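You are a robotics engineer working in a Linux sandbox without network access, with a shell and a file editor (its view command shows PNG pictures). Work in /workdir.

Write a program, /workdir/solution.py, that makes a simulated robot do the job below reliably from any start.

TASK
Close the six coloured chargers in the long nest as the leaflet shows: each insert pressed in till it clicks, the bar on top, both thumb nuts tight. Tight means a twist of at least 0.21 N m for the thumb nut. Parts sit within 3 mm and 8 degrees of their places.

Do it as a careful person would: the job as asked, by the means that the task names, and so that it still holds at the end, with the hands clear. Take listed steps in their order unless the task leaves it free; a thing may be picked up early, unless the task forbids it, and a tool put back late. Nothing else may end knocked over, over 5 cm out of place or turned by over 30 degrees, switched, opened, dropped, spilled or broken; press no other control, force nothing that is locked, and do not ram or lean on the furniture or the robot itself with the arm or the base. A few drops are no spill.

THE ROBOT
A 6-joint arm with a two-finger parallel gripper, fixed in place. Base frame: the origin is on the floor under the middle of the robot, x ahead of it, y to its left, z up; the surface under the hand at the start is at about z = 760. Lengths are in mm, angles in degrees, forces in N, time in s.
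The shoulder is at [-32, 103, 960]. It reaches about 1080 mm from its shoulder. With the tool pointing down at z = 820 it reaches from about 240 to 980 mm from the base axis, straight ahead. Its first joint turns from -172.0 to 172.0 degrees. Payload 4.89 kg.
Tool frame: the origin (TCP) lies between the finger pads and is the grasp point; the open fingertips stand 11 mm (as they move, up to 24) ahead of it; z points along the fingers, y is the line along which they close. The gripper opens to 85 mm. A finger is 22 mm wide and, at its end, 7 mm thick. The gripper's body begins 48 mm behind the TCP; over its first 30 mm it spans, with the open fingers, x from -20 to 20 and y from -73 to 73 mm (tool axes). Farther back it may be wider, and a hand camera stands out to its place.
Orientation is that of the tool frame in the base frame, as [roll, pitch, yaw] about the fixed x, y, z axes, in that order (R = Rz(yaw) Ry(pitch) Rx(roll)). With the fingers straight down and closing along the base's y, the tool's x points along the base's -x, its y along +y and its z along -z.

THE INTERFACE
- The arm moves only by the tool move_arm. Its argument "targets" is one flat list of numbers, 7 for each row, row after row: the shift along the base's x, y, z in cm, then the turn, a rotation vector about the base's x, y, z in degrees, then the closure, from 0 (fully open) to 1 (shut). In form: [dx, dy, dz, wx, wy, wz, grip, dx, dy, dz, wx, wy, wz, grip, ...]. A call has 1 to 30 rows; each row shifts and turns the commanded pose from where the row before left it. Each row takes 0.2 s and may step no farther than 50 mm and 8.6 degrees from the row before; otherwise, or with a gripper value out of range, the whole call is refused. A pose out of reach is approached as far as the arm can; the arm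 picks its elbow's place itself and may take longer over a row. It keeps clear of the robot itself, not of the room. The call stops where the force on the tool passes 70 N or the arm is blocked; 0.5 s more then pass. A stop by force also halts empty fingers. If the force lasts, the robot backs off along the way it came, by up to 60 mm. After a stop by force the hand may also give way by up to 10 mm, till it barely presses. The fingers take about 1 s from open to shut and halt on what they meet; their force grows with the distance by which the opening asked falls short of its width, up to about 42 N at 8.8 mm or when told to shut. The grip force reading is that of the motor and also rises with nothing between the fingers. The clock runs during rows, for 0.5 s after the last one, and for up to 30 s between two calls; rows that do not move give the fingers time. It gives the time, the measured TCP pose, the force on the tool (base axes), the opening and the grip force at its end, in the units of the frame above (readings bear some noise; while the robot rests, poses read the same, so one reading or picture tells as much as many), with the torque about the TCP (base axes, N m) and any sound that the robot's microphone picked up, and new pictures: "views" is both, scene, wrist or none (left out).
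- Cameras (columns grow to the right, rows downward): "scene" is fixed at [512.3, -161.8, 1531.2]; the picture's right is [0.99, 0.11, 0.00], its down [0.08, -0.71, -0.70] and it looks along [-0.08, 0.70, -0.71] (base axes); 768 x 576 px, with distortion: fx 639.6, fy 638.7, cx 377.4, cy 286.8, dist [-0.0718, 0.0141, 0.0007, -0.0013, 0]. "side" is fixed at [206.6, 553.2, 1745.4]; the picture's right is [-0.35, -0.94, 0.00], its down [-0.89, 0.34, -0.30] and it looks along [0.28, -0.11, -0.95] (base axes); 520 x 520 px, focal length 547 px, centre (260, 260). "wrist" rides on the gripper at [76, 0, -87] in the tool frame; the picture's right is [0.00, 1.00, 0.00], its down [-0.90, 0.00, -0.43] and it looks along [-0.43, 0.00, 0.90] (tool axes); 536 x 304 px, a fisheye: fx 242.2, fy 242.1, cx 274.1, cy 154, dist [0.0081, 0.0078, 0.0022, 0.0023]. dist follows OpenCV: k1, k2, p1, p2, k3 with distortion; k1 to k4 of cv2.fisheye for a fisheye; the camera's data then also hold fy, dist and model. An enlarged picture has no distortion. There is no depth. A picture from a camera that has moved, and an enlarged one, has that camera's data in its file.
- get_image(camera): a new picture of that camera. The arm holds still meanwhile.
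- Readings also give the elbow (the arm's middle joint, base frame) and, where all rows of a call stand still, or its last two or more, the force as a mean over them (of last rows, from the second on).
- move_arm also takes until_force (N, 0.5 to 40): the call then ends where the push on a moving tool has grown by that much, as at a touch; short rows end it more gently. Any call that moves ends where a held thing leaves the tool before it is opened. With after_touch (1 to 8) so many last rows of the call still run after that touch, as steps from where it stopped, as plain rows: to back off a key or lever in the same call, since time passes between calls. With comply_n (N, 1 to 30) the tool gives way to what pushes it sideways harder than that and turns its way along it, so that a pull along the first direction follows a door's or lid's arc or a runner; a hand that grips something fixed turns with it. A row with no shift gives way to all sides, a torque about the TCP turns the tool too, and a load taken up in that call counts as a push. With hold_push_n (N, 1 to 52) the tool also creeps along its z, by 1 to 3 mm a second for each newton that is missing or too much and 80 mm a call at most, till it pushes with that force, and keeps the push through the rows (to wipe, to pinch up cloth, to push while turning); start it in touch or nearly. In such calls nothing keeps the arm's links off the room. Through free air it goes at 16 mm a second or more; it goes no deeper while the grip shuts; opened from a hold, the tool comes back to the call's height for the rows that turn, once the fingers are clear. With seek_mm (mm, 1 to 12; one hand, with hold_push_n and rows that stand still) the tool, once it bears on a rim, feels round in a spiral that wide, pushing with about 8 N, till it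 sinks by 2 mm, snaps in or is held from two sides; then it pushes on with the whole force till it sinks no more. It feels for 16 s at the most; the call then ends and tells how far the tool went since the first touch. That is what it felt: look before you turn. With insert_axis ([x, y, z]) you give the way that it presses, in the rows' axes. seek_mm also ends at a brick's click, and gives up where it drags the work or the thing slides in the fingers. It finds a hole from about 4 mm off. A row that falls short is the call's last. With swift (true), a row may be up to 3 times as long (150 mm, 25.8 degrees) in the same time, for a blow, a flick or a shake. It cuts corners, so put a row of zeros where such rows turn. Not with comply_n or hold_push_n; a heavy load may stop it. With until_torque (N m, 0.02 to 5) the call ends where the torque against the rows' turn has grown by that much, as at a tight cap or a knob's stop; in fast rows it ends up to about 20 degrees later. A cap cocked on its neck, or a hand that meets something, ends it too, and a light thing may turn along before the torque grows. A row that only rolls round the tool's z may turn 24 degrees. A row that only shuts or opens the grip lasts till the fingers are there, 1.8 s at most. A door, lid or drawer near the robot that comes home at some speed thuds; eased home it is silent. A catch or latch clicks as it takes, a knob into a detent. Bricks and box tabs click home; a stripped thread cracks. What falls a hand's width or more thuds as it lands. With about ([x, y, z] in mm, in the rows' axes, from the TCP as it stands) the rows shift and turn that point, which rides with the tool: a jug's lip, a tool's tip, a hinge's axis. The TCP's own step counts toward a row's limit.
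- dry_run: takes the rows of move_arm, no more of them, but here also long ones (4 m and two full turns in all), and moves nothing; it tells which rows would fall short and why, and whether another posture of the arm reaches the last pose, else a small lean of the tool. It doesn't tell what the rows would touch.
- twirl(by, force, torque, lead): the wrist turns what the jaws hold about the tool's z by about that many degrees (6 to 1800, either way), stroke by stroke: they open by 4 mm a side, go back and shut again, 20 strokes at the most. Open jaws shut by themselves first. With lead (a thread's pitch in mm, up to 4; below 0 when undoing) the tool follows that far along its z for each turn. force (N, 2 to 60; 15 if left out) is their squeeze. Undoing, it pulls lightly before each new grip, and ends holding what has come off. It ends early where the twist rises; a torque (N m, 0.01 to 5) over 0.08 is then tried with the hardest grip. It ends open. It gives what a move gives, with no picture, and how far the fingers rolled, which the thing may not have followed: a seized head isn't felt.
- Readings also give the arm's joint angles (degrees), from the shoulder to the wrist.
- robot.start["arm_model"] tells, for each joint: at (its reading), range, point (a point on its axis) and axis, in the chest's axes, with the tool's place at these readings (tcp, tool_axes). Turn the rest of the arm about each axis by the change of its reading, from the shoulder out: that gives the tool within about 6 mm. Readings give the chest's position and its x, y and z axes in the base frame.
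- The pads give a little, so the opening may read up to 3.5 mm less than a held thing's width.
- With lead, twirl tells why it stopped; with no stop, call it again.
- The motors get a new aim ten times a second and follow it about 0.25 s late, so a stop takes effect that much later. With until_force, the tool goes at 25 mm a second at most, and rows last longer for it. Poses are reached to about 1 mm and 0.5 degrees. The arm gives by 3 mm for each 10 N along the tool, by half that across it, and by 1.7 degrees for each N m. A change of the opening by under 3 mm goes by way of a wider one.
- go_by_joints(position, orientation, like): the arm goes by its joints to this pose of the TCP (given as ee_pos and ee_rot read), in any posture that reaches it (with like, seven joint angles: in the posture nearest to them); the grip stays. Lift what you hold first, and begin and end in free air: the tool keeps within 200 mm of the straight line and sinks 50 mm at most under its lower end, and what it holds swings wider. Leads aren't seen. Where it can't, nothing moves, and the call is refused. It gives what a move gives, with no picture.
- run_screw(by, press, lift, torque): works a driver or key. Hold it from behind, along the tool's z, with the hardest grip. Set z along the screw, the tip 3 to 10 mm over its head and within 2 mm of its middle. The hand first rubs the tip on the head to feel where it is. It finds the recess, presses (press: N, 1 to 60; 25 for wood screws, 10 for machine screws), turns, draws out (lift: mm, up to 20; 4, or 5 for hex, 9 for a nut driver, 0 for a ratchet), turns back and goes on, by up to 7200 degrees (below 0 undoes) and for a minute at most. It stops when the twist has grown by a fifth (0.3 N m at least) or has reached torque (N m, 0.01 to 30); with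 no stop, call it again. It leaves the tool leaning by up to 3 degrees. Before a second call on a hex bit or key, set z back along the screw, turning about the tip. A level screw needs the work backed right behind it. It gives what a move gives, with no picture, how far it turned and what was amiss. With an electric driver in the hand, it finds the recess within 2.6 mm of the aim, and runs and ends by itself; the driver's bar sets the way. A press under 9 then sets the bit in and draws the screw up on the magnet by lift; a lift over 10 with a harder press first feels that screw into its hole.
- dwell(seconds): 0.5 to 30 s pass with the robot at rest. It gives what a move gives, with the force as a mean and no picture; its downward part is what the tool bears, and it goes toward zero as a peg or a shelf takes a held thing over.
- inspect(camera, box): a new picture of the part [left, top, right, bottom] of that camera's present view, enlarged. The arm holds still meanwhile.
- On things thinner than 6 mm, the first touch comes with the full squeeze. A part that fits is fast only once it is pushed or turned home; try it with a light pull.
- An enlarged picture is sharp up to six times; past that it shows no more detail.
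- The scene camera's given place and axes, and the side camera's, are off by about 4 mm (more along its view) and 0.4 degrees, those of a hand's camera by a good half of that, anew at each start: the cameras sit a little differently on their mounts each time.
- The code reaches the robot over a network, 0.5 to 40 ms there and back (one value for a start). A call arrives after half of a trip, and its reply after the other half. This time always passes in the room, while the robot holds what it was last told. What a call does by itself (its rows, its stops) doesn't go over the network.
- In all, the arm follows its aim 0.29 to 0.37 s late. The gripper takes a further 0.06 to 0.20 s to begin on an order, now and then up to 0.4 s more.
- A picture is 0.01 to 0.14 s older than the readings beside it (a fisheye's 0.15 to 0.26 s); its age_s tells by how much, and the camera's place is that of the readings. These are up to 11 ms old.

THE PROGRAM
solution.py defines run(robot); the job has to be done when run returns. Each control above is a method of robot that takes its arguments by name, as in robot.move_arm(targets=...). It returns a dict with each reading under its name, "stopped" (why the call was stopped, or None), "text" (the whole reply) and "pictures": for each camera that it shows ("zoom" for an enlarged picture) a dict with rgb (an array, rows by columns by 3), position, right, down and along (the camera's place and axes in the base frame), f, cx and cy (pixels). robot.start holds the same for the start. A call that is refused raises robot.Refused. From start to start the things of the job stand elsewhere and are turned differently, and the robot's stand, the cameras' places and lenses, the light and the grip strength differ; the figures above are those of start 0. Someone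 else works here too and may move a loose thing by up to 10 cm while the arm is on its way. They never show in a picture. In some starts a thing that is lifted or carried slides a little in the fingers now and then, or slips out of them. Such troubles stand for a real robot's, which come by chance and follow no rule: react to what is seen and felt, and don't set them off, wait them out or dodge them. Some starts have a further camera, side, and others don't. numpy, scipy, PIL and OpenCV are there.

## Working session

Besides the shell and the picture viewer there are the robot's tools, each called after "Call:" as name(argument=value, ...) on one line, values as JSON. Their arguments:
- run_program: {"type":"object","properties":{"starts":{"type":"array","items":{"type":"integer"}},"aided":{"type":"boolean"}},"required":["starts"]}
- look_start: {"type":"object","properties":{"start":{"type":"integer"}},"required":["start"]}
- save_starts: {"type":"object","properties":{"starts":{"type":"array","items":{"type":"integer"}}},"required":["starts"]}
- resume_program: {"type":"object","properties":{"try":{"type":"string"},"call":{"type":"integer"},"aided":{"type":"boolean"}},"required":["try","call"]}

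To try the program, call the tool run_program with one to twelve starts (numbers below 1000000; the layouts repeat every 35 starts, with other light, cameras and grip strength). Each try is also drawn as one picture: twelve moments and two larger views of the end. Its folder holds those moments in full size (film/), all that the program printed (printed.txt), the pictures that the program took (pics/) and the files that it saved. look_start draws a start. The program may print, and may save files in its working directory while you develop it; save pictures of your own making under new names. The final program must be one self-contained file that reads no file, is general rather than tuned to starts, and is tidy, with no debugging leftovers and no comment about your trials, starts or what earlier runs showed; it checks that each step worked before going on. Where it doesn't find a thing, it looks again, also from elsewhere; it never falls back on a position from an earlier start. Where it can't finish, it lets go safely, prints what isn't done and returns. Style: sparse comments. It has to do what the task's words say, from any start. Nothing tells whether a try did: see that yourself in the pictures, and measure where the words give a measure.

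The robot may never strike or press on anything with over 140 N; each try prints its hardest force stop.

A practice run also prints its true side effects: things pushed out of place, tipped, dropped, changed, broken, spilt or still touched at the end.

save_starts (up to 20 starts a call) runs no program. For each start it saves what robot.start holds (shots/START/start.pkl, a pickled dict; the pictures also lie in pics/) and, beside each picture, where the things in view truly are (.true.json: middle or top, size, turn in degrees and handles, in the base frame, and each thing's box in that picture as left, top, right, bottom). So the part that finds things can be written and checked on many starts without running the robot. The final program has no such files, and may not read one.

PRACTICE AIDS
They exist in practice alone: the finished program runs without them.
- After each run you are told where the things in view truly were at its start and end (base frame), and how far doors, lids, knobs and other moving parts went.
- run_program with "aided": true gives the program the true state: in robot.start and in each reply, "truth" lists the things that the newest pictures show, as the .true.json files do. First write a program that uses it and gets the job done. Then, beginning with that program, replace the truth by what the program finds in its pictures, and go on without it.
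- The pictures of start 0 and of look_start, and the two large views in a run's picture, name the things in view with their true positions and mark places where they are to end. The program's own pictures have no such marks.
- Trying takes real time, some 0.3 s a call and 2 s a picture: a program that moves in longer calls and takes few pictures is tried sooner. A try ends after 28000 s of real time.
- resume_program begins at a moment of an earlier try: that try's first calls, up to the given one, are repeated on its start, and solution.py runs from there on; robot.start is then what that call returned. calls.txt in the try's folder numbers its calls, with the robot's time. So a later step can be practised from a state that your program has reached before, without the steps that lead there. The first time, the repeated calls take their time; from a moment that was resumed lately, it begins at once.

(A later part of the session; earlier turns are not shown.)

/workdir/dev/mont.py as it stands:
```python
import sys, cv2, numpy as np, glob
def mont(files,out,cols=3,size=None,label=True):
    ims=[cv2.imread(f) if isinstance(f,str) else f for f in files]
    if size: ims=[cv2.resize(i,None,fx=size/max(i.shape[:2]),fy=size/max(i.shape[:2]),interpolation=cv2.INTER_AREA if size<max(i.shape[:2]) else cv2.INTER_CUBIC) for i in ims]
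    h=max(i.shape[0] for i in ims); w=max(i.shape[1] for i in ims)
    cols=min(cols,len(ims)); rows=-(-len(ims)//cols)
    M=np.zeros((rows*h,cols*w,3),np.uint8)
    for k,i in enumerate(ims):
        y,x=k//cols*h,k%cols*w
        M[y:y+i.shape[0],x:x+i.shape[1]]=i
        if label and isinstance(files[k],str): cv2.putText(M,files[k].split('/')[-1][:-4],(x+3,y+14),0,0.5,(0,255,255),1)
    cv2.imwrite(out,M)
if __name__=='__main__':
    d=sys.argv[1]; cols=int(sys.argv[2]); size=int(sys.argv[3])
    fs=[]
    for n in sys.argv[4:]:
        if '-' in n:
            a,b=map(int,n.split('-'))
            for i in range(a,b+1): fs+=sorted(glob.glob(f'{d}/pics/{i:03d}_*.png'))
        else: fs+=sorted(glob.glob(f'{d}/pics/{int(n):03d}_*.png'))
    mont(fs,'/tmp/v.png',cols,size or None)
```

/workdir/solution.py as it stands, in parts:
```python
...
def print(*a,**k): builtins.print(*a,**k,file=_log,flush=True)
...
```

```bash
cd /workdir; cat runs/006_start0/log.txt; ls runs/006_start0/pics | grep png | tr '\n' ' '
```

```text
bar gripped t 8.8 [623.8, 593.3, 813.2] [179.9, 0.0, 135.0] F [-0.6, -0.5, 0.3] M [0.02, -0.06, 0.0] w 26.1 41.6 stop:  {'mean force': [0.14, 0.34, 0.23]}
over t 15.2 [338.3, 482.4, 885.8] [179.9, -0.1, 154.4] F [-0.1, 0.4, -3.0] M [0.01, 0.01, 0.0] w 26.1 41.9 stop:  {}
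    ('clamp bar', [339.0, 482.0, 864.0], -26.0, 0, [858.0, 870.0])
touch t 19.8 [338.0, 482.1, 856.0] [179.9, -0.1, 154.4] F [-0.4, -0.8, -1.0] M [0.0, 0.01, 0.02] w 26.1 41.7 stop: stopped in row 13: the force on the tool changed by as much  {}
    ('clamp bar', [338.0, 482.0, 835.0], -26.0, 0, [829.0, 841.0])
    ('clamp bar', [338.0, 482.0, 835.0], -26.0, 0, [829.0, 841.0])
nut gripped t 30.2 [665.0, 412.6, 814.1] [-179.9, 0.3, -135.2] F [-0.5, 0.6, 0.2] M [-0.01, 0.01, -0.01] w 30.1 41.9 stop:  {'mean force': [-0.23, 0.25, 0.3]}
over t 36.4 [466.1, 421.3, 887.5] [180.0, 0.0, -116.0] F [0.1, -1.5, -0.7] M [0.01, 0.01, 0.03] w 30.1 42.1 stop:  {}
touch t 38.3 [465.8, 421.3, 877.2] [-179.9, 0.0, -116.0] F [0.5, -0.7, -0.2] M [-0.02, -0.02, -0.03] w 30.1 42.1 stop: stopped in row 7: the force on the tool changed by as much a {}
    ('thumb nut', [466.0, 421.0, 856.0], -26.0, 0, [848.0, 864.0])
twirl t 83.2 [465.9, 421.0, 874.9] [-179.6, 0.5, 64.3] F [0.9, 0.0, 0.1] M [0.0, 0.0, -0.01] w 44.7 0.1 stop:  {'mean force': [0.2, 0.04, -0.01], 'fingers rolled': 720.0, 'strokes': 5}

fingers rolled: 720.0
strokes: 5
    ('thumb nut', [466.0, 421.0, 854.0], -26.0, 0, [846.0, 862.0])
twirl t 150.6 [465.7, 421.4, 873.4] [179.9, -0.3, 64.9] F [0.5, 1.3, -0.4] M [-0.03, 0.01, -0.01] w 44.7 0.0 stop:  {'mean force': [0.06, -0.13, -0.23], 'fingers rolled': 900.0, 'strokes': 6}

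fingers rolled: 900.0
strokes: 6
    ('thumb nut', [466.0, 421.0, 850.0], 155.0, 0, [842.0, 858.0])
twirl t 212.3 [466.3, 421.2, 872.4] [179.5, 0.1, -155.7] F [0.3, 0.0, 0.3] M [-0.03, 0.0, 0.03] w 44.7 0.0 stop: the twist at the wrist rose to the torque asked for {'mean force': [0.01, 0.11, -0.07], 'fingers rolled': 564.0, 'strokes': 6}

fingers rolled: 564.0
strokes: 6
stopped: the twist at the wrist rose to the torque asked for
    ('thumb nut', [466.0, 421.0, 849.0], -44.0, 0, [841.0, 857.0])
    ('thumb nut', [466.0, 421.0, 849.0], -44.0, 0, [841.0, 857.0])
nut gripped t 220.7 [413.5, 590.0, 816.8] [179.9, -0.1, -134.9] F [0.4, -0.4, 0.5] M [0.0, 0.0, -0.04] w 29.7 41.1 stop:  {'mean force': [0.11, -0.05, -0.04]}
over t 229.9 [209.7, 543.1, 888.2] [180.0, 0.2, -116.0] F [0.0, -0.7, -0.3] M [-0.04, -0.02, 0.02] w 29.7 42.1 stop:  {}
touch t 232.0 [209.4, 543.3, 876.9] [179.7, 0.2, -116.0] F [-1.6, 0.3, -0.6] M [-0.01, 0.0, 0.02] w 29.4 42.0 stop: stopped in row 8: the force on the tool changed by as much a {}
    ('thumb nut', [210.0, 544.0, 856.0], 120.0, 0, [848.0, 864.0])
twirl t 285.8 [210.0, 544.4, 875.3] [179.2, 0.1, -115.6] F [0.1, 0.1, 0.2] M [0.03, -0.02, 0.0] w 44.2 0.1 stop:  {'mean force': [0.05, -0.13, -0.01], 'fingers rolled': 720.0, 'strokes': 6}

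fingers rolled: 720.0
strokes: 6
    ('thumb nut', [210.0, 544.0, 854.0], 121.0, 0, [846.0, 862.0])
twirl t 356.8 [209.8, 543.7, 872.5] [-179.5, -0.5, 94.5] F [-0.8, 1.0, 0.3] M [-0.04, 0.01, -0.02] w 44.1 0.1 stop:  {'mean force': [-0.02, 0.18, -0.1], 'fingers rolled': 1050.0, 'strokes': 7}

fingers rolled: 1050.0
strokes: 7
    ('thumb nut', [210.0, 544.0, 850.0], 162.0, 0, [842.0, 858.0])
twirl t 407.6 [209.7, 543.4, 871.8] [179.6, 0.5, -108.2] F [-0.1, -0.2, 0.1] M [0.01, 0.01, -0.02] w 42.2 0.0 stop: the twist at the wrist rose to the torque asked for {'mean force': [-0.03, 0.14, 0.11], 'fingers rolled': 419.0, 'strokes': 5}

fingers rolled: 419.0
strokes: 5
stopped: the twist at the wrist rose to the torque asked for
    ('thumb nut', [210.0, 544.0, 849.0], 94.0, 0, [841.0, 857.0])
    ('thumb nut', [210.0, 544.0, 849.0], 94.0, 0, [841.0, 857.0])
000_scene.png 000_side.png 000_wrist.png 015_wrist.png 016_zoom.png 019_zoom.png 022_zoom.png 032_zoom.png 038_zoom.png 041_zoom.png 044_zoom.png 047_zoom.png 049_zoom.png 057_zoom.png 066_zoom.png 069_zoom.png 072_zoom.png 075_zoom.png 077_zoom.png 
```

```bash
cd /workdir; mkdir -p src; cat > src/a_head.py <<'EOF'
"""Close six chargers in the long nest: casings, inserts, clamp bar, thumb nuts."""
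import itertools

import cv2
import numpy as np
from scipy import ndimage
from scipy.optimize import least_squares
from scipy.spatial.transform import Rotation

BENCH = 760.0
UP = np.array([0.0, 0.0, 1.0])


class Trouble(Exception):
    """A step did not work."""


def unit(v):
    v = np.asarray(v, float)
    return v / (np.linalg.norm(v, axis=-1, keepdims=True) + 1e-12)


def norm(v):
    return np.linalg.norm(v, axis=-1)


def dot(a, b):
    return np.sum(a * b, axis=-1)


def frame(at=(0, 0, 0), turn=(0, 0, 0)):
    """Poses from places and rotation vectors in degrees."""
    at, turn = np.broadcast_arrays(np.asarray(at, float), np.asarray(turn, float))
    T = np.zeros(at.shape[:-1] + (4, 4))
    T[..., :3, :3] = Rotation.from_rotvec(np.radians(turn.reshape(-1, 3))).as_matrix().reshape(T[..., :3, :3].shape)
    T[..., :3, 3] = at
    T[..., 3, 3] = 1
    return T


def shift(x=0.0, y=0.0, z=0.0):
    return frame(np.stack(np.broadcast_arrays(x, y, z), -1))


def rot(axis, degrees):
    return frame(turn=np.multiply.outer(degrees, np.eye(3)['xyz'.index(axis)]))


def inv(T):
    return np.linalg.inv(T)


def place(T):
    return T[..., :3, 3]


def axis(T, name):
    return T[..., :3, 'xyz'.index(name)]


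def apply(T, points):
    return points @ np.swapaxes(T[..., :3, :3], -1, -2) + (place(T)[..., None, :] if np.ndim(points) > 1 else place(T))


def turn_of(R):
    return Rotation.from_matrix(R[..., :3, :3]).as_rotvec(degrees=True)


def angle(a, b):
    return np.degrees(np.arccos(np.clip(dot(unit(a), unit(b)), -1, 1)))


def heading(v):
    return np.degrees(np.arctan2(v[..., 1], v[..., 0]))


def flat(x, y, z, yaw):
    return shift(x, y, z) @ rot('z', yaw)


def grid(*ranges):
    return np.stack(np.meshgrid(*ranges, indexing='ij'), -1).reshape(-1, len(ranges)).astype(float)


EOF
cat > src/b_arm.py <<'EOF'
# ---------------------------------------------------------------- arm

TOOL_DOWN = rot('y', 180)
MAX_OPENING = 85.0


def tip_ahead(opening):
    """How far the fingertips stand ahead of the TCP."""
    return np.sqrt(57.5 ** 2 - (opening / 2 - 5.5) ** 2) - 33.0


class Arm:
    def __init__(self, robot):
        self.robot = robot
        self.closure = 0.0
        self.sounds = []
        self.read(robot.start)
        self.aim = self.pose.copy()
        model = robot.start['arm_model']
        points = np.array(model['point']) + robot.start['chest position']
        side = unit(model['axis'][1])
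        in_plane = points - np.outer(points @ side, side)
        self.base = points[0]
        self.upper, self.fore = norm(in_plane[3] - in_plane[1]), norm(in_plane[4] - in_plane[3])
        self.offset = (points[5] - points[0]) @ side
        self.knuckle = abs((points[6] - points[5]) @ unit(model['axis'][5]))
        self.hand = norm(np.cross(np.array(model['tcp']) - model['point'][5], unit(model['axis'][5])))

    def read(self, reply):
        self.reply = reply
        self.pose = frame(reply['ee_pos'])
        self.pose[:3, :3] = Rotation.from_euler('xyz', reply['ee_rot'], degrees=True).as_matrix()
        self.opening = reply['width']
        if reply.get('heard'):
            self.sounds.append(str(reply['heard']))
        return reply

    def wrist(self, at, along):
        """Wrist centre, the arm plane's normal and the second wrist axis."""
        centre = at - self.hand * along
        out = centre - self.base
        bearing = np.arctan2(out[..., 1], out[..., 0]) - np.arcsin(self.offset / np.maximum(norm(out[..., :2]), 140))
        side = np.stack([-np.sin(bearing), np.cos(bearing), 0 * bearing], -1)
        return centre, side, unit(np.cross(along, side))

    def posture(self, T):
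        """Distance from shoulder to first wrist joint, and the last joint's angle."""
        centre, side, link = self.wrist(place(T), axis(T, 'z'))
        stretch = norm(centre - self.knuckle * link - self.offset * side - self.base)
        back = -axis(T, 'x')
        return stretch, np.degrees(np.arctan2(dot(np.cross(link, back), axis(T, 'z')), dot(link, back)))

    def reaches(self, T, margin=0.0):
        stretch, roll = self.posture(T)
        return (stretch < self.upper + self.fore - 7 - margin) & (stretch > 190) & (np.abs(roll) < 170)

    def pose_at(self, at, along, roll):
        _, _, link = self.wrist(at, along)
        roll = np.radians(roll)[..., None]
        x = -(np.cos(roll) * link + np.sin(roll) * np.cross(along, link))
        T = frame(at)
        T[..., :3, :3] = np.stack(np.broadcast_arrays(x, np.cross(along, x), along), -1)
        return T

    def path(self, start, goal, step=45.0, swing=8.0):
        """Poses along a straight line, with the last joint turning inside its range."""
        rolls = self.posture(np.stack([start, goal]))[1]
        count = max(1, int(np.ceil(norm(place(goal) - place(start)) / step)))
        while True:
            s = np.linspace(0, 1, count + 1)[:, None]
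            poses = self.pose_at(place(start) * (1 - s) + place(goal) * s,
                                 unit(axis(start, 'z') * (1 - s) + axis(goal, 'z') * s),
                                 rolls[0] + (rolls[1] - rolls[0]) * s[:, 0])
            if norm(turn_of(poses[1:] @ inv(poses[:-1]))).max() <= swing:
                return list(poses[1:])
            count += 1

    def send(self, poses, **options):
        """Runs through the poses; returns why it stopped, if it did."""
        for first in range(0, len(poses), 30):
            rows = []
            for T in poses[first:first + 30]:
                rows += [*(place(T) - place(self.aim)) / 10, *turn_of(T @ inv(self.aim)), self.closure]
                self.aim = T
            stopped = self.read(self.robot.move_arm(targets=[float(v) for v in rows], **options))['stopped']
            if stopped:
                self.aim = self.pose.copy()
                return stopped
        return None

    def move(self, *goals, step=45.0, rest=0, **options):
        poses = [self.aim]
        for goal in goals:
            poses += self.path(poses[-1], goal, step)
        return self.send(poses[1:] + poses[-1:] * rest, **options)

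    def settle(self, goal, within=0.45):
        """Takes out what the joints' friction leaves of a move."""
        for _ in range(3):
            error = place(goal) - place(self.pose)
            if norm(error[:2]) < within:
                break
            self.move(frame(np.clip(0.7 * error, -2, 2)) @ self.aim)

    def grip(self, opening):
        self.closure = float(np.clip(1 - opening / MAX_OPENING, 0, 1))
        self.send([self.aim])


EOF
cat > src/c_view.py <<'EOF'
# ---------------------------------------------------------------- pictures

HAND_CAMERA = frame([76, 0, -87]) @ rot('y', -25.5) @ rot('z', 90)


class View:
    """A picture and its camera. `mount` is the camera's shared error of place."""

    def __init__(self, picture, mount, tool=None):
        self.rgb = picture['rgb']
        self.mount, self.tool = mount, tool
        u, _, vt = np.linalg.svd(np.stack([picture['right'], picture['down'], picture['along']], 1))
        self.given = frame(picture['position'])
        self.given[:3, :3] = u @ vt
        self.focal = np.array([picture['f'], picture.get('fy', picture['f'])])
        self.middle = np.array([picture['cx'], picture['cy']])
        self.model, self.dist = picture.get('model'), picture.get('dist')
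        self.size = np.array(self.rgb.shape[1::-1])
        self.cache = {}

    @property
    def camera(self):
        return self.given @ self.mount.error

    def pixels(self, local):
        xy = local[..., :2] / np.maximum(local[..., 2:], 1.0)
        if self.model == 'fisheye':
            r = norm(xy)[..., None] + 1e-9
            t = np.arctan(r)
            xy = xy / r * t * (1 + sum(k * t ** (2 * i + 2) for i, k in enumerate(self.dist)))
        elif self.model:
            r2 = np.minimum(dot(xy, xy), 2.0)[..., None]
            xy = xy * (1 + self.dist[0] * r2 + self.dist[1] * r2 ** 2)
        return xy * self.focal + self.middle

    def project(self, points):
        camera = self.camera
        return self.pixels((points - place(camera)) @ camera[:3, :3])


class Mount:
    def __init__(self):
        self.error = np.eye(4)


EOF
cat > dev/devhead.py <<'EOF'
import builtins, pickle, time, json
np.set_printoptions(suppress=True,linewidth=170,precision=2)
_log=open('log.txt','w') if __name__!='offline' else None
def log(*a,**k): builtins.print(*a,**k,file=_log,flush=True)
def show(a,tag=''):
    r=a.reply
    log(tag,'t',r['time'],r['ee_pos'],r['ee_rot'],'F',r['contact_force'],'w',r['width'],r['finger_force'],'stop:',(r['stopped'] or '')[:70],r.get('heard',''))
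EOF
cat > dev/e5.py <<'EOF'
def run(robot):
    t0=time.time()
    a=Arm(robot); log(a.upper,a.fore,a.offset,a.knuckle,a.hand,a.posture(a.pose),robot.start['joint angles'])
    fish=View(robot.start['pictures']['wrist'],Mount())
    T=robot.start['truth']
    sc=robot.start['pictures']['scene']; A=sc['position']+sc['along']*(BENCH-sc['position'][2])/sc['along'][2]
    log('aim',A)
    def zoom(X,half):
        loc=apply(inv(a.pose@HAND_CAMERA),np.array(X,float)); uv=fish.pixels(loc); h=float(np.clip(242*half/norm(loc),44,150))
        b=[int(uv[0]-h),int(uv[1]-h),int(uv[0]+h),int(uv[1]+h)]
        try: r=robot.inspect(camera='wrist',box=b)
        except robot.Refused as e:
            log('refused',b,e); b=[max(0,b[0]),max(0,b[1]),min(535,b[2]),min(303,b[3])]; r=robot.inspect(camera='wrist',box=b)
        p=r['pictures']['zoom']; log('zoom',b,p['f'],p['cx'],p['cy'])
    def station(cam,X):
        for back in np.arange(0,400,20):
            c=cam-back*unit((cam-a.base)*[1,1,0])
            g=grid(np.arange(-180,180,15),np.arange(-40,26,5))
            R=rot('z',g[:,0])@TOOL_DOWN@rot('y',g[:,1]); P=R.copy(); P[:,:3,3]=c-R[:,:3,:3]@place(HAND_CAMERA)
            loc=np.einsum('nij,j->ni',inv(P@HAND_CAMERA),np.r_[X,1])[:,:3]; uv=fish.pixels(loc)
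            ok=a.reaches(P,8)&(np.abs(uv[:,0]-274)<50)&(np.abs(uv[:,1]-100)<25)
            cost=np.abs(a.posture(P)[1]-a.posture(a.aim)[1])/2+np.abs(g[:,1])+np.abs(uv[:,1]-100)+1e6*~ok
            if ok.any():
                a.move(P[cost.argmin()],rest=2); show(a,'station %d'%back); log(a.posture(a.pose),a.reply['joint angles']); return
    out=unit((A-a.base)*[1,1,0]); side=np.cross(UP,out)
    station(A-out*60+UP*450,A); robot.get_image(camera='wrist'); zoom(A,330)
    bar=[t for t in T if 'bar' in t['name']]; C=np.r_[np.array(bar[0]['centre'][:2])-np.array([1,1])*.707*65,BENCH]
    out=unit([1,1,0]); side=np.cross(UP,out)
    for s,o in ((1,-170),(1,70),(-1,70),(-1,-170)):
        X=C+out*o+side*s*130
        station(X+UP*420,X)
        right=axis(a.pose,'y')*[1,1,0]
        for k in (-1,1): zoom(X+right*k*130,175)
    log('real',time.time()-t0,t0)
EOF
cat src/a_head.py src/b_arm.py src/c_view.py dev/devhead.py dev/e5.py > solution.py
```

```text
(no output)
```

Call:
run_program(starts=[1,2,3,4], aided=true)

```text
start 1: the program ran to its end; ended at 12 s after 24 calls; force stops 0; side effects: none; picture: runs/007_start1/film.png
truly, at the start (base frame, mm): closing nest middle [492.0, 376.0, 806.0], turned 138.0 degrees; blue casing middle [451.0, 700.0, 788.0], turned 59.0 degrees; red casing middle [696.0, 292.0, 788.0], turned 103.0 degrees; yellow casing middle [515.0, 516.0, 793.0], turned 45.0 degrees; yellow casing middle [612.0, 419.0, 793.0], turned 45.0 degrees; blue casing middle [482.0, 549.0, 793.0], turned 45.0 degrees; red casing middle [547.0, 484.0, 793.0], turned 45.0 degrees; clamp bar middle [660.0, 582.0, 794.0], turned 137.0 degrees; power insert middle [496.0, 628.0, 789.0], turned 45.0 degrees; power insert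 middle [479.0, 462.0, 767.0], turned -42.0 degrees; power insert middle [561.0, 563.0, 789.0], turned 45.0 degrees; power insert middle [594.0, 530.0, 789.0], turned 45.0 degrees; power insert middle [626.0, 498.0, 789.0], turned 45.0 degrees; power insert middle [659.0, 465.0, 789.0], turned 45.0 degrees; thumb nut middle [444.0, 634.0, 793.0], turned -45.0 degrees; thumb nut middle [665.0, 413.0, 793.0], turned -45.0 degrees
truly, at the end (base frame, mm): closing nest middle [492.0, 376.0, 806.0], turned 138.0 degrees; blue casing middle [451.0, 700.0, 788.0], turned 59.0 degrees; red casing middle [696.0, 292.0, 788.0], turned 103.0 degrees; yellow casing middle [515.0, 516.0, 793.0], turned 45.0 degrees; yellow casing middle [612.0, 419.0, 793.0], turned 45.0 degrees; blue casing middle [482.0, 549.0, 793.0], turned 45.0 degrees; red casing middle [547.0, 484.0, 793.0], turned 45.0 degrees; clamp bar middle [660.0, 582.0, 794.0], turned 137.0 degrees; power insert middle [496.0, 628.0, 789.0], turned 45.0 degrees; power insert middle [479.0, 462.0, 767.0], turned -42.0 degrees; power insert middle [561.0, 563.0, 789.0], turned 45.0 degrees; power insert middle [594.0, 530.0, 789.0], turned 45.0 degrees; power insert middle [626.0, 498.0, 789.0], turned 45.0 degrees; power insert middle [659.0, 465.0, 789.0], turned 45.0 degrees; thumb nut middle [444.0, 634.0, 793.0], turned -45.0 degrees; thumb nut middle [665.0, 413.0, 793.0], turned -45.0 degrees

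start 2: the program ran to its end; ended at 12 s after 22 calls; force stops 0; side effects: none; picture: runs/007_start2/film.png
truly, at the start (base frame, mm): closing nest middle [554.0, 357.0, 806.0], turned 116.0 degrees; blue casing middle [651.0, 451.0, 793.0], turned 45.0 degrees; red casing middle [520.0, 581.0, 793.0], turned 45.0 degrees; yellow casing middle [585.0, 516.0, 793.0], turned 45.0 degrees; yellow casing middle [683.0, 419.0, 793.0], turned 45.0 degrees; blue casing middle [553.0, 549.0, 793.0], turned 45.0 degrees; red casing middle [618.0, 484.0, 793.0], turned 45.0 degrees; clamp bar middle [695.0, 593.0, 792.0], turned -45.0 degrees; power insert middle [707.0, 655.0, 779.0], turned -77.0 degrees; power insert middle [459.0, 559.0, 767.0], turned 24.0 degrees; power insert middle [632.0, 563.0, 789.0], turned 45.0 degrees; power insert middle [618.0, 734.0, 779.0], turned -37.0 degrees; power insert middle [773.0, 308.0, 767.0], turned -159.0 degrees; power insert middle [433.0, 509.0, 767.0], turned 29.0 degrees; thumb nut middle [515.0, 634.0, 793.0], turned -45.0 degrees; thumb nut middle [773.0, 453.0, 796.0], turned 134.0 degrees
truly, at the end (base frame, mm): closing nest middle [554.0, 357.0, 806.0], turned 116.0 degrees; blue casing middle [651.0, 451.0, 793.0], turned 45.0 degrees; red casing middle [520.0, 581.0, 793.0], turned 45.0 degrees; yellow casing middle [585.0, 516.0, 793.0], turned 45.0 degrees; yellow casing middle [683.0, 419.0, 793.0], turned 45.0 degrees; blue casing middle [553.0, 549.0, 793.0], turned 45.0 degrees; red casing middle [618.0, 484.0, 793.0], turned 45.0 degrees; clamp bar middle [695.0, 593.0, 792.0], turned -45.0 degrees; power insert middle [707.0, 655.0, 779.0], turned -77.0 degrees; power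 insert middle [459.0, 559.0, 767.0], turned 24.0 degrees; power insert middle [632.0, 563.0, 789.0], turned 45.0 degrees; power insert middle [618.0, 734.0, 779.0], turned -37.0 degrees; power insert middle [773.0, 308.0, 767.0], turned -159.0 degrees; power insert middle [433.0, 509.0, 767.0], turned 29.0 degrees; thumb nut middle [515.0, 634.0, 793.0], turned -45.0 degrees; thumb nut middle [773.0, 453.0, 796.0], turned 134.0 degrees

start 3: the program ran to its end; ended at 14 s after 20 calls; force stops 0; side effects: none; picture: runs/007_start3/film.png
truly, at the start (base frame, mm): closing nest middle [426.0, 535.0, 806.0], turned 136.0 degrees; blue casing middle [544.0, 786.0, 788.0], turned 35.0 degrees; red casing middle [520.0, 652.0, 793.0], turned 45.0 degrees; yellow casing middle [532.0, 560.0, 788.0], turned -57.0 degrees; yellow casing middle [688.0, 361.0, 788.0], turned -111.0 degrees; blue casing middle [595.0, 513.0, 788.0], turned 136.0 degrees; red casing middle [618.0, 554.0, 793.0], turned 45.0 degrees; clamp bar middle [695.0, 664.0, 792.0], turned -45.0 degrees; power insert middle [567.0, 699.0, 789.0], turned 45.0 degrees; power insert middle [600.0, 666.0, 789.0], turned 45.0 degrees; power insert middle [630.0, 437.0, 767.0], turned 152.0 degrees; power insert middle [665.0, 601.0, 789.0], turned 45.0 degrees; power insert middle [662.0, 787.0, 779.0], turned 120.0 degrees; power insert middle [796.0, 651.0, 779.0], turned 116.0 degrees; thumb nut middle [515.0, 704.0, 793.0], turned -45.0 degrees; thumb nut middle [735.0, 484.0, 793.0], turned -45.0 degrees
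truly, at the end (base frame, mm): closing nest middle [426.0, 535.0, 806.0], turned 136.0 degrees; blue casing middle [544.0, 786.0, 788.0], turned 35.0 degrees; red casing middle [520.0, 652.0, 793.0], turned 45.0 degrees; yellow casing middle [532.0, 560.0, 788.0], turned -57.0 degrees; yellow casing middle [688.0, 361.0, 788.0], turned -111.0 degrees; blue casing middle [595.0, 513.0, 788.0], turned 136.0 degrees; red casing middle [618.0, 554.0, 793.0], turned 45.0 degrees; clamp bar middle [695.0, 664.0, 792.0], turned -45.0 degrees; power insert middle [567.0, 699.0, 789.0], turned 45.0 degrees; power insert middle [600.0, 666.0, 789.0], turned 45.0 degrees; power insert middle [630.0, 437.0, 767.0], turned 152.0 degrees; power insert middle [665.0, 601.0, 789.0], turned 45.0 degrees; power insert middle [662.0, 787.0, 779.0], turned 120.0 degrees; power insert middle [796.0, 651.0, 779.0], turned 116.0 degrees; thumb nut middle [515.0, 704.0, 793.0], turned -45.0 degrees; thumb nut middle [735.0, 484.0, 793.0], turned -45.0 degrees

start 4: the program ran to its end; ended at 12 s after 20 calls; force stops 0; side effects: none; picture: runs/007_start4/film.png
truly, at the start (base frame, mm): closing nest middle [527.0, 472.0, 806.0], turned -33.0 degrees; blue casing middle [728.0, 420.0, 788.0], turned -65.0 degrees; red casing middle [520.0, 652.0, 793.0], turned 45.0 degrees; yellow casing middle [585.0, 587.0, 793.0], turned 45.0 degrees; yellow casing middle [683.0, 489.0, 793.0], turned 45.0 degrees; blue casing middle [553.0, 619.0, 793.0], turned 45.0 degrees; red casing middle [618.0, 554.0, 793.0], turned 45.0 degrees; clamp bar middle [695.0, 664.0, 792.0], turned -45.0 degrees; power insert middle [650.0, 777.0, 778.0], turned -24.0 degrees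; power insert middle [600.0, 666.0, 789.0], turned 45.0 degrees; power insert middle [714.0, 723.0, 767.0], turned -148.0 degrees; power insert middle [538.0, 807.0, 767.0], turned 67.0 degrees; power insert middle [697.0, 569.0, 789.0], turned 45.0 degrees; power insert middle [836.0, 599.0, 779.0], turned 124.0 degrees; thumb nut middle [515.0, 704.0, 793.0], turned -45.0 degrees; thumb nut middle [742.0, 553.0, 796.0], turned 117.0 degrees
truly, at the end (base frame, mm): closing nest middle [527.0, 472.0, 806.0], turned -33.0 degrees; blue casing middle [728.0, 420.0, 788.0], turned -65.0 degrees; red casing middle [520.0, 652.0, 793.0], turned 45.0 degrees; yellow casing middle [585.0, 587.0, 793.0], turned 45.0 degrees; yellow casing middle [683.0, 489.0, 793.0], turned 45.0 degrees; blue casing middle [553.0, 619.0, 793.0], turned 45.0 degrees; red casing middle [618.0, 554.0, 793.0], turned 45.0 degrees; clamp bar middle [695.0, 664.0, 792.0], turned -45.0 degrees; power insert middle [650.0, 777.0, 778.0], turned -24.0 degrees; power insert middle [600.0, 666.0, 789.0], turned 45.0 degrees; power insert middle [714.0, 723.0, 767.0], turned -148.0 degrees; power insert middle [538.0, 807.0, 767.0], turned 67.0 degrees; power insert middle [697.0, 569.0, 789.0], turned 45.0 degrees; power insert middle [836.0, 599.0, 779.0], turned 124.0 degrees; thumb nut middle [515.0, 704.0, 793.0], turned -45.0 degrees; thumb nut middle [742.0, 553.0, 796.0], turned 117.0 degrees
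```

```bash
cd /workdir; ls runs; cat runs/*_start3/log.txt; tail -qn1 runs/*_start[1-4]/log.txt
```

```text
002_start0
003_start0
004_start0
005_start0
006_start0
007_start1
007_start2
007_start3
007_start4
425.0096333122129 392.02154120669337 134.0273647626129 100.0229932283589 241.98999967604232 (np.float64(524.0769817139909), np.float64(33.53288054855861)) [33.5, 7.7, 0.0, 100.3, 108.0, 90.0, 33.5]
aim [617.09 479.91 760.  ]
station 0 t 2.4 [639.2, 443.3, 1116.6] [180.0, -4.8, 180.0] F [0.0, -0.2, -0.6] w 85.3 0.0 stop:  
(np.float64(752.2123215750504), np.float64(26.065044843579376)) [26.1, 35.4, 0.0, 46.0, 77.1, 87.9, 26.1]
refused [143, -58, 443, 241] -58 is not a number from 0 to 304
zoom [143, 0, 443, 241] 316.5 222.6 339.2
station 0 t 4.7 [495.9, 607.9, 1082.6] [179.9, -10.0, -164.9] F [-0.3, 0.8, 0.6] w 85.3 0.1 stop:  
(np.float64(768.8286416598093), np.float64(27.059869995651418)) [42.5, 41.8, 0.0, 39.5, 72.4, 85.3, 27.0]
refused [103, -6, 295, 185] -6 is not a number from 0 to 304
zoom [103, 0, 295, 185] 483.7 487.5 450.1
refused [249, -6, 442, 185] -6 is not a number from 0 to 304
zoom [249, 0, 442, 185] 486.6 58.4 449.6
station 0 t 9.2 [592.4, 710.4, 1076.8] [-179.9, -14.9, 75.1] F [-0.3, -0.7, 0.6] w 85.3 0.0 stop:  
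(np.float64(793.5015145732744), np.float64(148.02659364213955)) [42.2, 52.4, 0.0, 27.4, 92.2, 81.9, 148.0]
zoom [105, 14, 298, 206] 500.6 480.1 401.5
zoom [251, 14, 444, 206] 499.2 53.6 401.4
station 0 t 11.6 [762.7, 528.6, 1078.0] [-179.9, -15.1, 59.9] F [-0.6, -0.1, -0.6] w 85.3 0.0 stop:  
(np.float64(785.8176928322517), np.float64(146.86042886820692)) [25.8, 50.0, 0.0, 31.7, 94.2, 81.5, 146.8]
zoom [105, 13, 297, 205] 501.8 482.3 404.9
zoom [251, 13, 443, 205] 502.0 53.9 404.9
station 0 t 14.0 [590.3, 356.9, 1082.2] [179.9, -9.9, 60.0] F [-1.0, -0.7, -0.2] w 85.3 0.0 stop:  
(np.float64(598.7348029256844), np.float64(139.82471347757237)) [19.4, 13.8, 0.0, 85.8, 107.3, 83.7, 139.8]
refused [105, -5, 297, 187] -5 is not a number from 0 to 304
zoom [105, 0, 297, 187] 487.1 482.6 447.9
refused [252, -4, 444, 187] -4 is not a number from 0 to 304
zoom [252, 0, 444, 187] 485.7 51.1 447.8
real 30.23593235015869 1797882004.7736597
real 28.270427227020264 1797882004.6624994
real 27.30811357498169 1797881999.9644022
real 30.23593235015869 1797882004.7736597
real 30.037490129470825 1797882004.9525988
```

```bash
cd /workdir; python3 dev/mont.py runs/007_start3 4 420 2-40; ls runs/007_start3/pics | grep png | tr '\n' ' '
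```

```text
000_scene.png 000_side.png 000_wrist.png 002_wrist.png 003_zoom.png 005_zoom.png 006_zoom.png 009_zoom.png 010_zoom.png 012_zoom.png 013_zoom.png 015_zoom.png 016_zoom.png 
```

View /tmp/v.png

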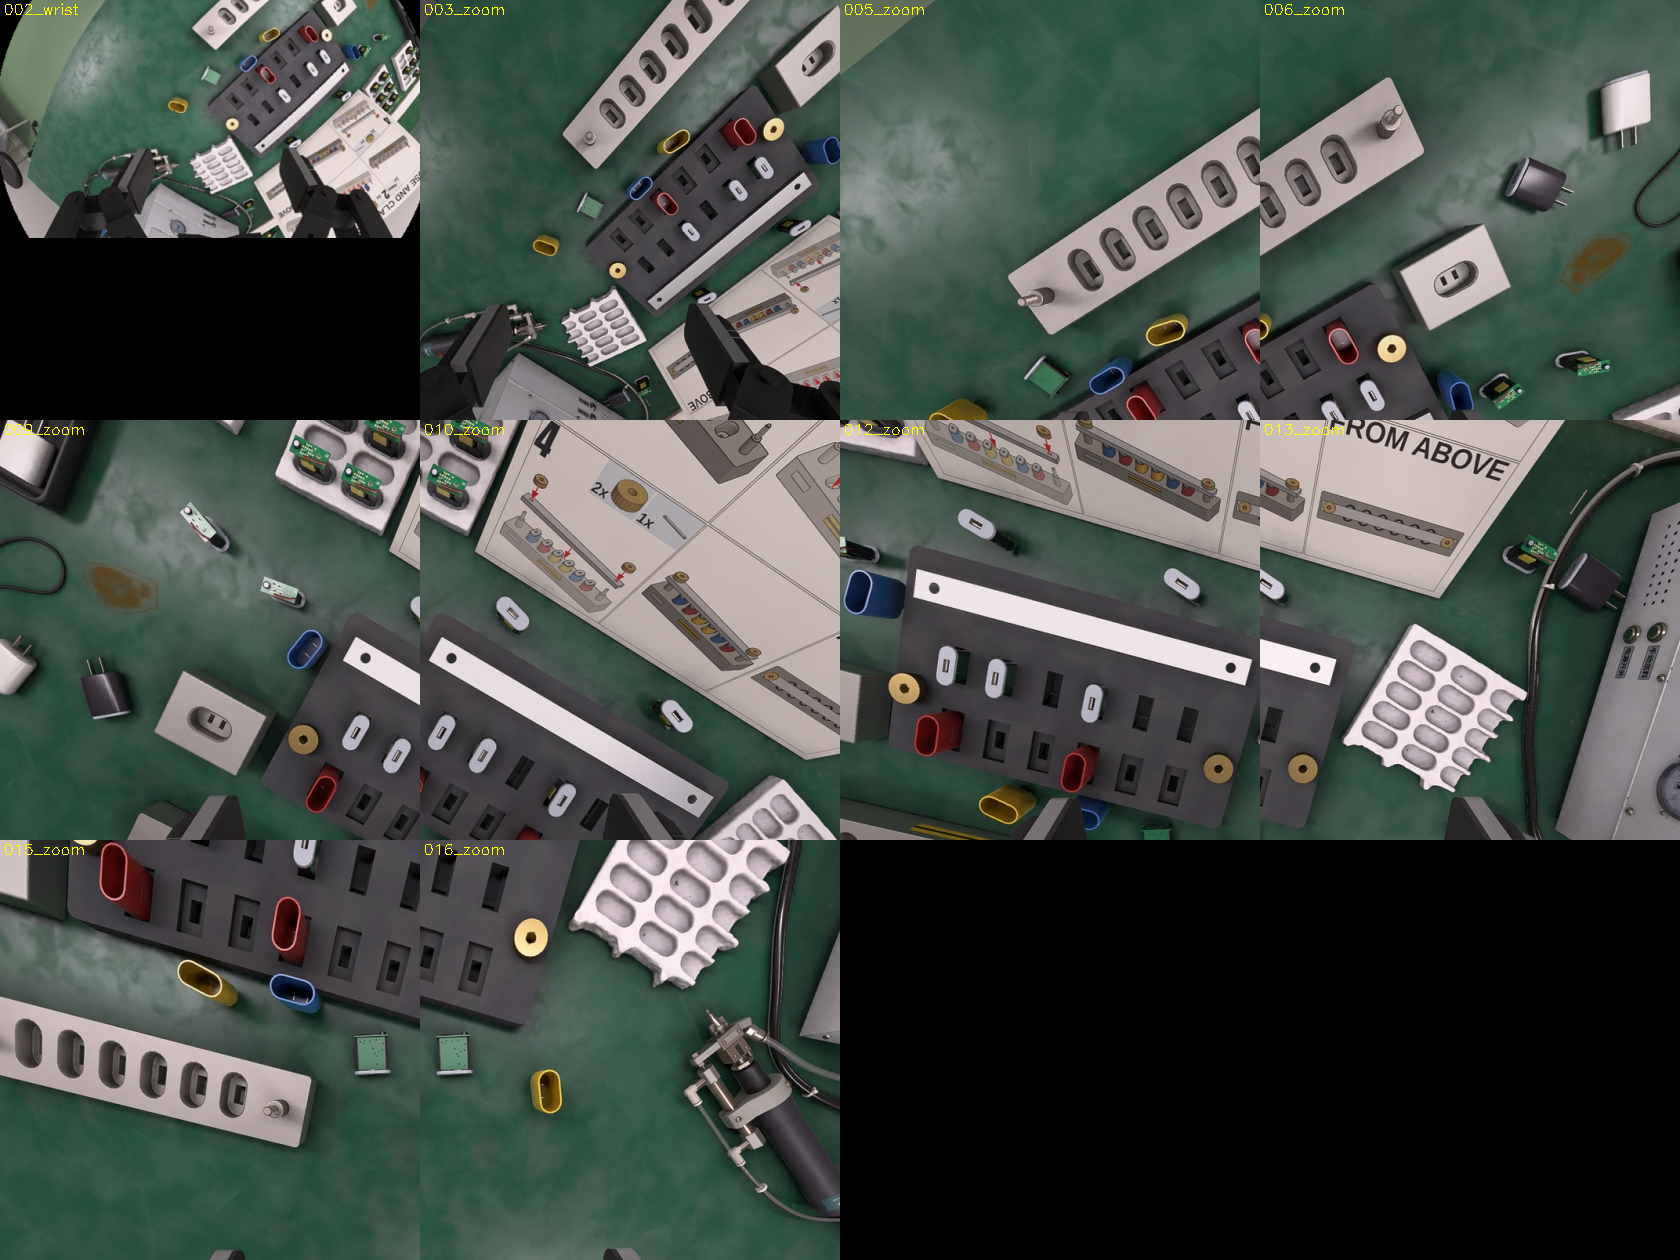

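```bash
cd /workdir; cat >> dev/devhead.py <<'EOF'
def cam_zoom(robot,X,half,cam='scene'):
    sc=robot.start['pictures'].get(cam) or robot.get_image(camera=cam)['pictures'][cam]
    uv=View(sc,Mount()).project(np.array(X,float)); h=half*sc['f']/((np.array(X)-sc['position'])@sc['along']); H,W=sc['rgb'].shape[:2]
    return robot.inspect(camera=cam,box=[int(max(0,uv[0]-h*W/H)),int(max(0,uv[1]-h)),int(min(W,uv[0]+h*W/H)),int(min(H,uv[1]+h))])
def tr(r,name,near):
    T=[t for t in r.get('truth',[]) if name in t['name']]
    if not T: return None
    t=min(T,key=lambda t:np.linalg.norm(np.array(t['centre'])-near)); return t['name'],t['centre'],t['yaw'],t['tilt'],t['foot_top_z']
EOF
cat > dev/e6.py <<'EOF'
def run(robot):
    a=Arm(robot); V=[]
    def snap(X,name,half=60):
        r=cam_zoom(robot,X,half); log('   ',tr(r,name,np.array(X)))
    def hand(): robot.inspect(camera='wrist',box=[274-55,185-55,274+55,185+55])
    sc=robot.start['pictures']['scene']
    X=np.array([470,330,960.])
    for roll,ws in ((0,(85,45,20)),(90,(45,))):
        T=frame(X); T[:3,:3]=np.stack([sc['along'],np.cross(sc['down'],sc['along']),sc['down']],1); u,_,vt=np.linalg.svd(T[:3,:3]); T[:3,:3]=u@vt
        T=T@rot('z',roll); log(a.reaches(T),a.posture(T)); a.move(T,rest=2)
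        for w in ws:
            a.grip(w); r=cam_zoom(robot,apply(T,np.array([0,0,-55.])),105); V.append((r['pictures']['zoom'],a.pose.copy(),a.opening))
    pickle.dump(V,open('grip.pkl','wb'))
    N=flat(338.0,482.45,802,-25.62); up=lambda T,h:shift(z=h)@T
    def put(T,h,open_to):
        a.move(up(T,h+35),up(T,h)); a.settle(up(T,h)); a.move(up(a.aim,-h-8),step=4,until_force=6); show(a,'touch'); a.grip(open_to)
    def press(k):
        P=N@flat((k-2.5)*38,0,26+24,90)@TOOL_DOWN
        a.move(up(a.aim,40),up(P,15)); a.grip(0); a.move(up(P,-5),step=3,until_force=15); show(a,'press'); a.move(up(P,50)); snap(place(P)-[0,0,30],'insert')
    for k,c,flip in ((0,(482.3,548.6),0),(1,(547.4,483.6),180),(2,(515.1,516),0)):
        G=flat(*c,822+24-13,45)@TOOL_DOWN
        a.move(up(G,70)); a.grip(32); a.move(G); a.grip(0); a.move(up(G,70))
        put(N@flat((k-2.5)*38,0,23+11,90+flip)@TOOL_DOWN,36,27); a.move(up(a.aim,70))
    for k,c,flip in ((1,(561.6,562.9),0),(2,(626.6,497.9),180)):
        G=flat(*c,809+24-6,45)@TOOL_DOWN
        a.move(up(G,80)); a.grip(30); a.move(G); a.grip(0); a.move(up(G,80))
        put(N@flat((k-2.5)*38,0,26+18,90+flip)@TOOL_DOWN,40,24); press(k)
    # lying insert: frame at the cap's top, z out of the cap, y to the yellow side
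    I=flat(595,343,767.2,-142)@rot('x',87)@shift(z=19.5)
    I=flat(595,343,767.2,38)@rot('x',87)@shift(z=19.5)
    log(I)
    tilt=52
    # tool z leans toward the insert's bottom, camera on the upper side
    z=np.array([0,-np.cos(np.radians(tilt)),-np.sin(np.radians(tilt))]); x=np.array([0,np.sin(np.radians(tilt)),-np.cos(np.radians(tilt))])
    g=np.eye(4); g[:3,:3]=np.stack([x,np.cross(z,x),z],1); g[:3,3]=np.array([0,0,-1.5])-z*(23-4)+x*3.5
    G=I@g; corner=apply(G,np.array([-11,0,23.])); log('corner',corner,a.reaches(G),a.posture(G))
    a.move(up(G,110)); a.grip(52); a.move(up(G,30)); a.settle(up(G,30)); a.move(G,step=5,until_force=8); show(a,'down'); snap(place(I),'insert'); a.grip(0); show(a,'grip'); snap(place(I),'insert')
    a.move(up(G,110),rest=2); hand(); snap(place(I)+[0,0,110],'insert')
    P=N@flat(-95,0,26,90)@g; log(a.reaches(P),a.posture(P))
    a.move(up(P,90)); a.move(up(P,42),rest=2); hand(); show(a,'over'); snap(place(N@shift(-95,0,50)),'insert')
    a.settle(up(P,42)); a.move(P,step=3,until_force=5); show(a,'touch'); snap(place(N@shift(-95,0,30)),'insert'); a.grip(46); a.move(up(a.aim,50)); snap(place(N@shift(-95,0,30)),'insert')
    press(0)
    for yaw in (-45,135):
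        L=flat(612.4,418.6,805,yaw)@TOOL_DOWN@rot('y',-30)@HAND_CAMERA; L[:3,3]=np.array([612.4,418.6,805])-axis(L,'z')*200
        a.move(up(a.aim,60),L@inv(HAND_CAMERA),rest=2); robot.inspect(camera='wrist',box=[274-45,154-45,274+45,154+45])
EOF
cat src/a_head.py src/b_arm.py src/c_view.py dev/devhead.py dev/e6.py > solution.py
```

```text
(no output)
```

Call:
run_program(starts=[0], aided=true)

```text
start 0: the program ran to its end; ended at 169 s after 106 calls; force stops 0; side effects: none; picture: runs/008_start0/film.png
truly, at the start (base frame, mm): closing nest middle [338.0, 483.0, 806.0], turned -26.0 degrees; blue casing middle [703.0, 316.0, 788.0], turned 126.0 degrees; red casing middle [439.0, 712.0, 788.0], turned -119.0 degrees; yellow casing middle [515.0, 516.0, 793.0], turned 45.0 degrees; yellow casing middle [612.0, 419.0, 793.0], turned 45.0 degrees; blue casing middle [482.0, 549.0, 793.0], turned 45.0 degrees; red casing middle [547.0, 484.0, 793.0], turned 45.0 degrees; clamp bar middle [624.0, 593.0, 792.0], turned -45.0 degrees; power insert middle [669.0, 649.0, 767.0], turned 144.0 degrees; power insert middle [529.0, 595.0, 789.0], turned 45.0 degrees; power insert middle [561.0, 563.0, 789.0], turned 45.0 degrees; power insert middle [595.0, 343.0, 767.0], turned 38.0 degrees; power insert middle [626.0, 498.0, 789.0], turned 45.0 degrees; power insert middle [659.0, 465.0, 789.0], turned 45.0 degrees; thumb nut middle [414.0, 590.0, 796.0], turned 100.0 degrees; thumb nut middle [665.0, 413.0, 793.0], turned -45.0 degrees
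truly, at the end (base frame, mm): closing nest middle [337.0, 484.0, 806.0], turned -25.0 degrees; blue casing middle [703.0, 316.0, 788.0], turned 126.0 degrees; red casing middle [439.0, 712.0, 788.0], turned -119.0 degrees; yellow casing middle [321.0, 493.0, 796.0], turned 64.0 degrees; yellow casing middle [612.0, 419.0, 793.0], turned 45.0 degrees; blue casing middle [252.0, 525.0, 796.0], turned 67.0 degrees; red casing middle [286.0, 509.0, 796.0], turned -115.0 degrees; clamp bar middle [624.0, 593.0, 792.0], turned -45.0 degrees; power insert middle [669.0, 649.0, 767.0], turned 144.0 degrees; power insert middle [529.0, 595.0, 789.0], turned 45.0 degrees; power insert middle [286.0, 509.0, 808.0], turned 67.0 degrees; power insert middle [595.0, 353.0, 767.0], turned 49.0 degrees; power insert middle [643.0, 327.0, 767.0], turned 57.0 degrees; power insert middle [659.0, 465.0, 789.0], turned 45.0 degrees; thumb nut middle [414.0, 590.0, 796.0], turned 100.0 degrees; thumb nut middle [665.0, 413.0, 793.0], turned -45.0 degrees
```

```bash
cd /workdir; cat runs/008_start0/log.txt; python3 dev/mont.py runs/008_start0 4 400 20-200
```

```text
True (np.float64(577.4593944279324), np.float64(133.44488040845965))
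True (np.float64(577.4593944279324), np.float64(-136.55511959154038))
touch t 35.5 [252.6, 523.6, 835.0] [-179.8, 0.2, -115.5] F [1.1, 0.5, 1.1] w 20.2 41.8 stop: stopped in row 11: the force on the tool changed by as much as was ask 
touch t 52.6 [286.9, 506.5, 837.0] [179.9, -0.1, 64.2] F [-0.6, 0.2, -0.2] w 20.4 41.5 stop: stopped in row 11: the force on the tool changed by as much as was ask 
touch t 70.5 [321.2, 490.4, 836.7] [-179.9, 0.1, -115.6] F [-0.6, 1.1, -0.3] w 20.5 42.0 stop: stopped in row 11: the force on the tool changed by as much as was ask 
touch t 87.2 [286.0, 506.7, 880.0] [179.8, -0.1, -115.7] F [-0.2, 0.2, 1.5] w 16.2 42.0 stop: stopped in row 4: the force on the tool changed by as much as was aske 
press t 93.1 [286.9, 507.8, 851.8] [180.0, 0.3, -115.4] F [-1.7, -0.4, 11.2] w 0.0 31.8 stop:  snap
    ('power insert', [287.0, 508.0, 808.0], 66.0, 0, [788.0, 828.0])
touch t 111.0 [321.2, 491.0, 883.5] [-179.9, -0.1, 64.4] F [-1.0, 0.2, 1.1] w 16.7 41.7 stop: stopped in row 3: the force on the tool changed by as much as was aske 
press t 121.2 [321.3, 490.5, 863.7] [179.9, -0.1, -115.3] F [0.1, 0.1, 2.1] w 16.2 41.9 stop: stopped in row 5: the force on the tool changed by as much as was aske 
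    ('power insert', [287.0, 508.0, 808.0], 66.0, 0, [788.0, 828.0])
[[  0.79  -0.03   0.61 606.99]
 [  0.62   0.04  -0.79 327.65]
 [  0.     1.     0.05 768.22]
 [  0.     0.     0.     1.  ]]
corner [607.24 327.34 759.86] True (np.float64(592.7918875502678), np.float64(43.70792331104339))
down t 133.9 [612.7, 318.7, 793.3] [179.7, -48.9, 128.2] F [0.0, -0.7, 0.4] w 52.1 0.1 stop: stopped in row 7: the force on the tool changed by as much as was aske 
    ('power insert', [595.0, 343.0, 767.0], 38.0, 87, [758.0, 777.0])
grip t 135.6 [612.6, 318.6, 793.3] [179.7, -48.9, 128.0] F [0.9, -0.8, 1.4] w 0.3 32.6 stop:  
    ('power insert', [595.0, 353.0, 767.0], 49.0, 87, [758.0, 777.0])
    ('power insert', [595.0, 353.0, 767.0], 49.0, 87, [758.0, 777.0])
True (np.float64(488.0427269710237), np.float64(100.48405392799076))
over t 141.7 [239.3, 529.2, 882.0] [179.9, 38.1, 154.4] F [0.8, -0.1, -0.1] w 0.3 33.6 stop:  
    ('power insert', [286.0, 509.0, 808.0], 67.0, 0, [788.0, 828.0])
touch t 146.2 [240.9, 529.5, 844.2] [179.8, 38.1, 154.4] F [0.4, -0.8, 0.0] w 0.3 32.0 stop: stopped in row 14: the force on the tool changed by as much as was ask 
    ('power insert', [286.0, 509.0, 808.0], 67.0, 0, [788.0, 828.0])
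    ('power insert', [286.0, 509.0, 808.0], 67.0, 0, [788.0, 828.0])
press t 156.5 [251.8, 521.8, 847.2] [-179.7, 0.0, -115.8] F [0.4, 0.9, 0.8] w 0.2 30.9 stop:  
    ('power insert', [286.0, 509.0, 808.0], 67.0, 0, [788.0, 828.0])
```

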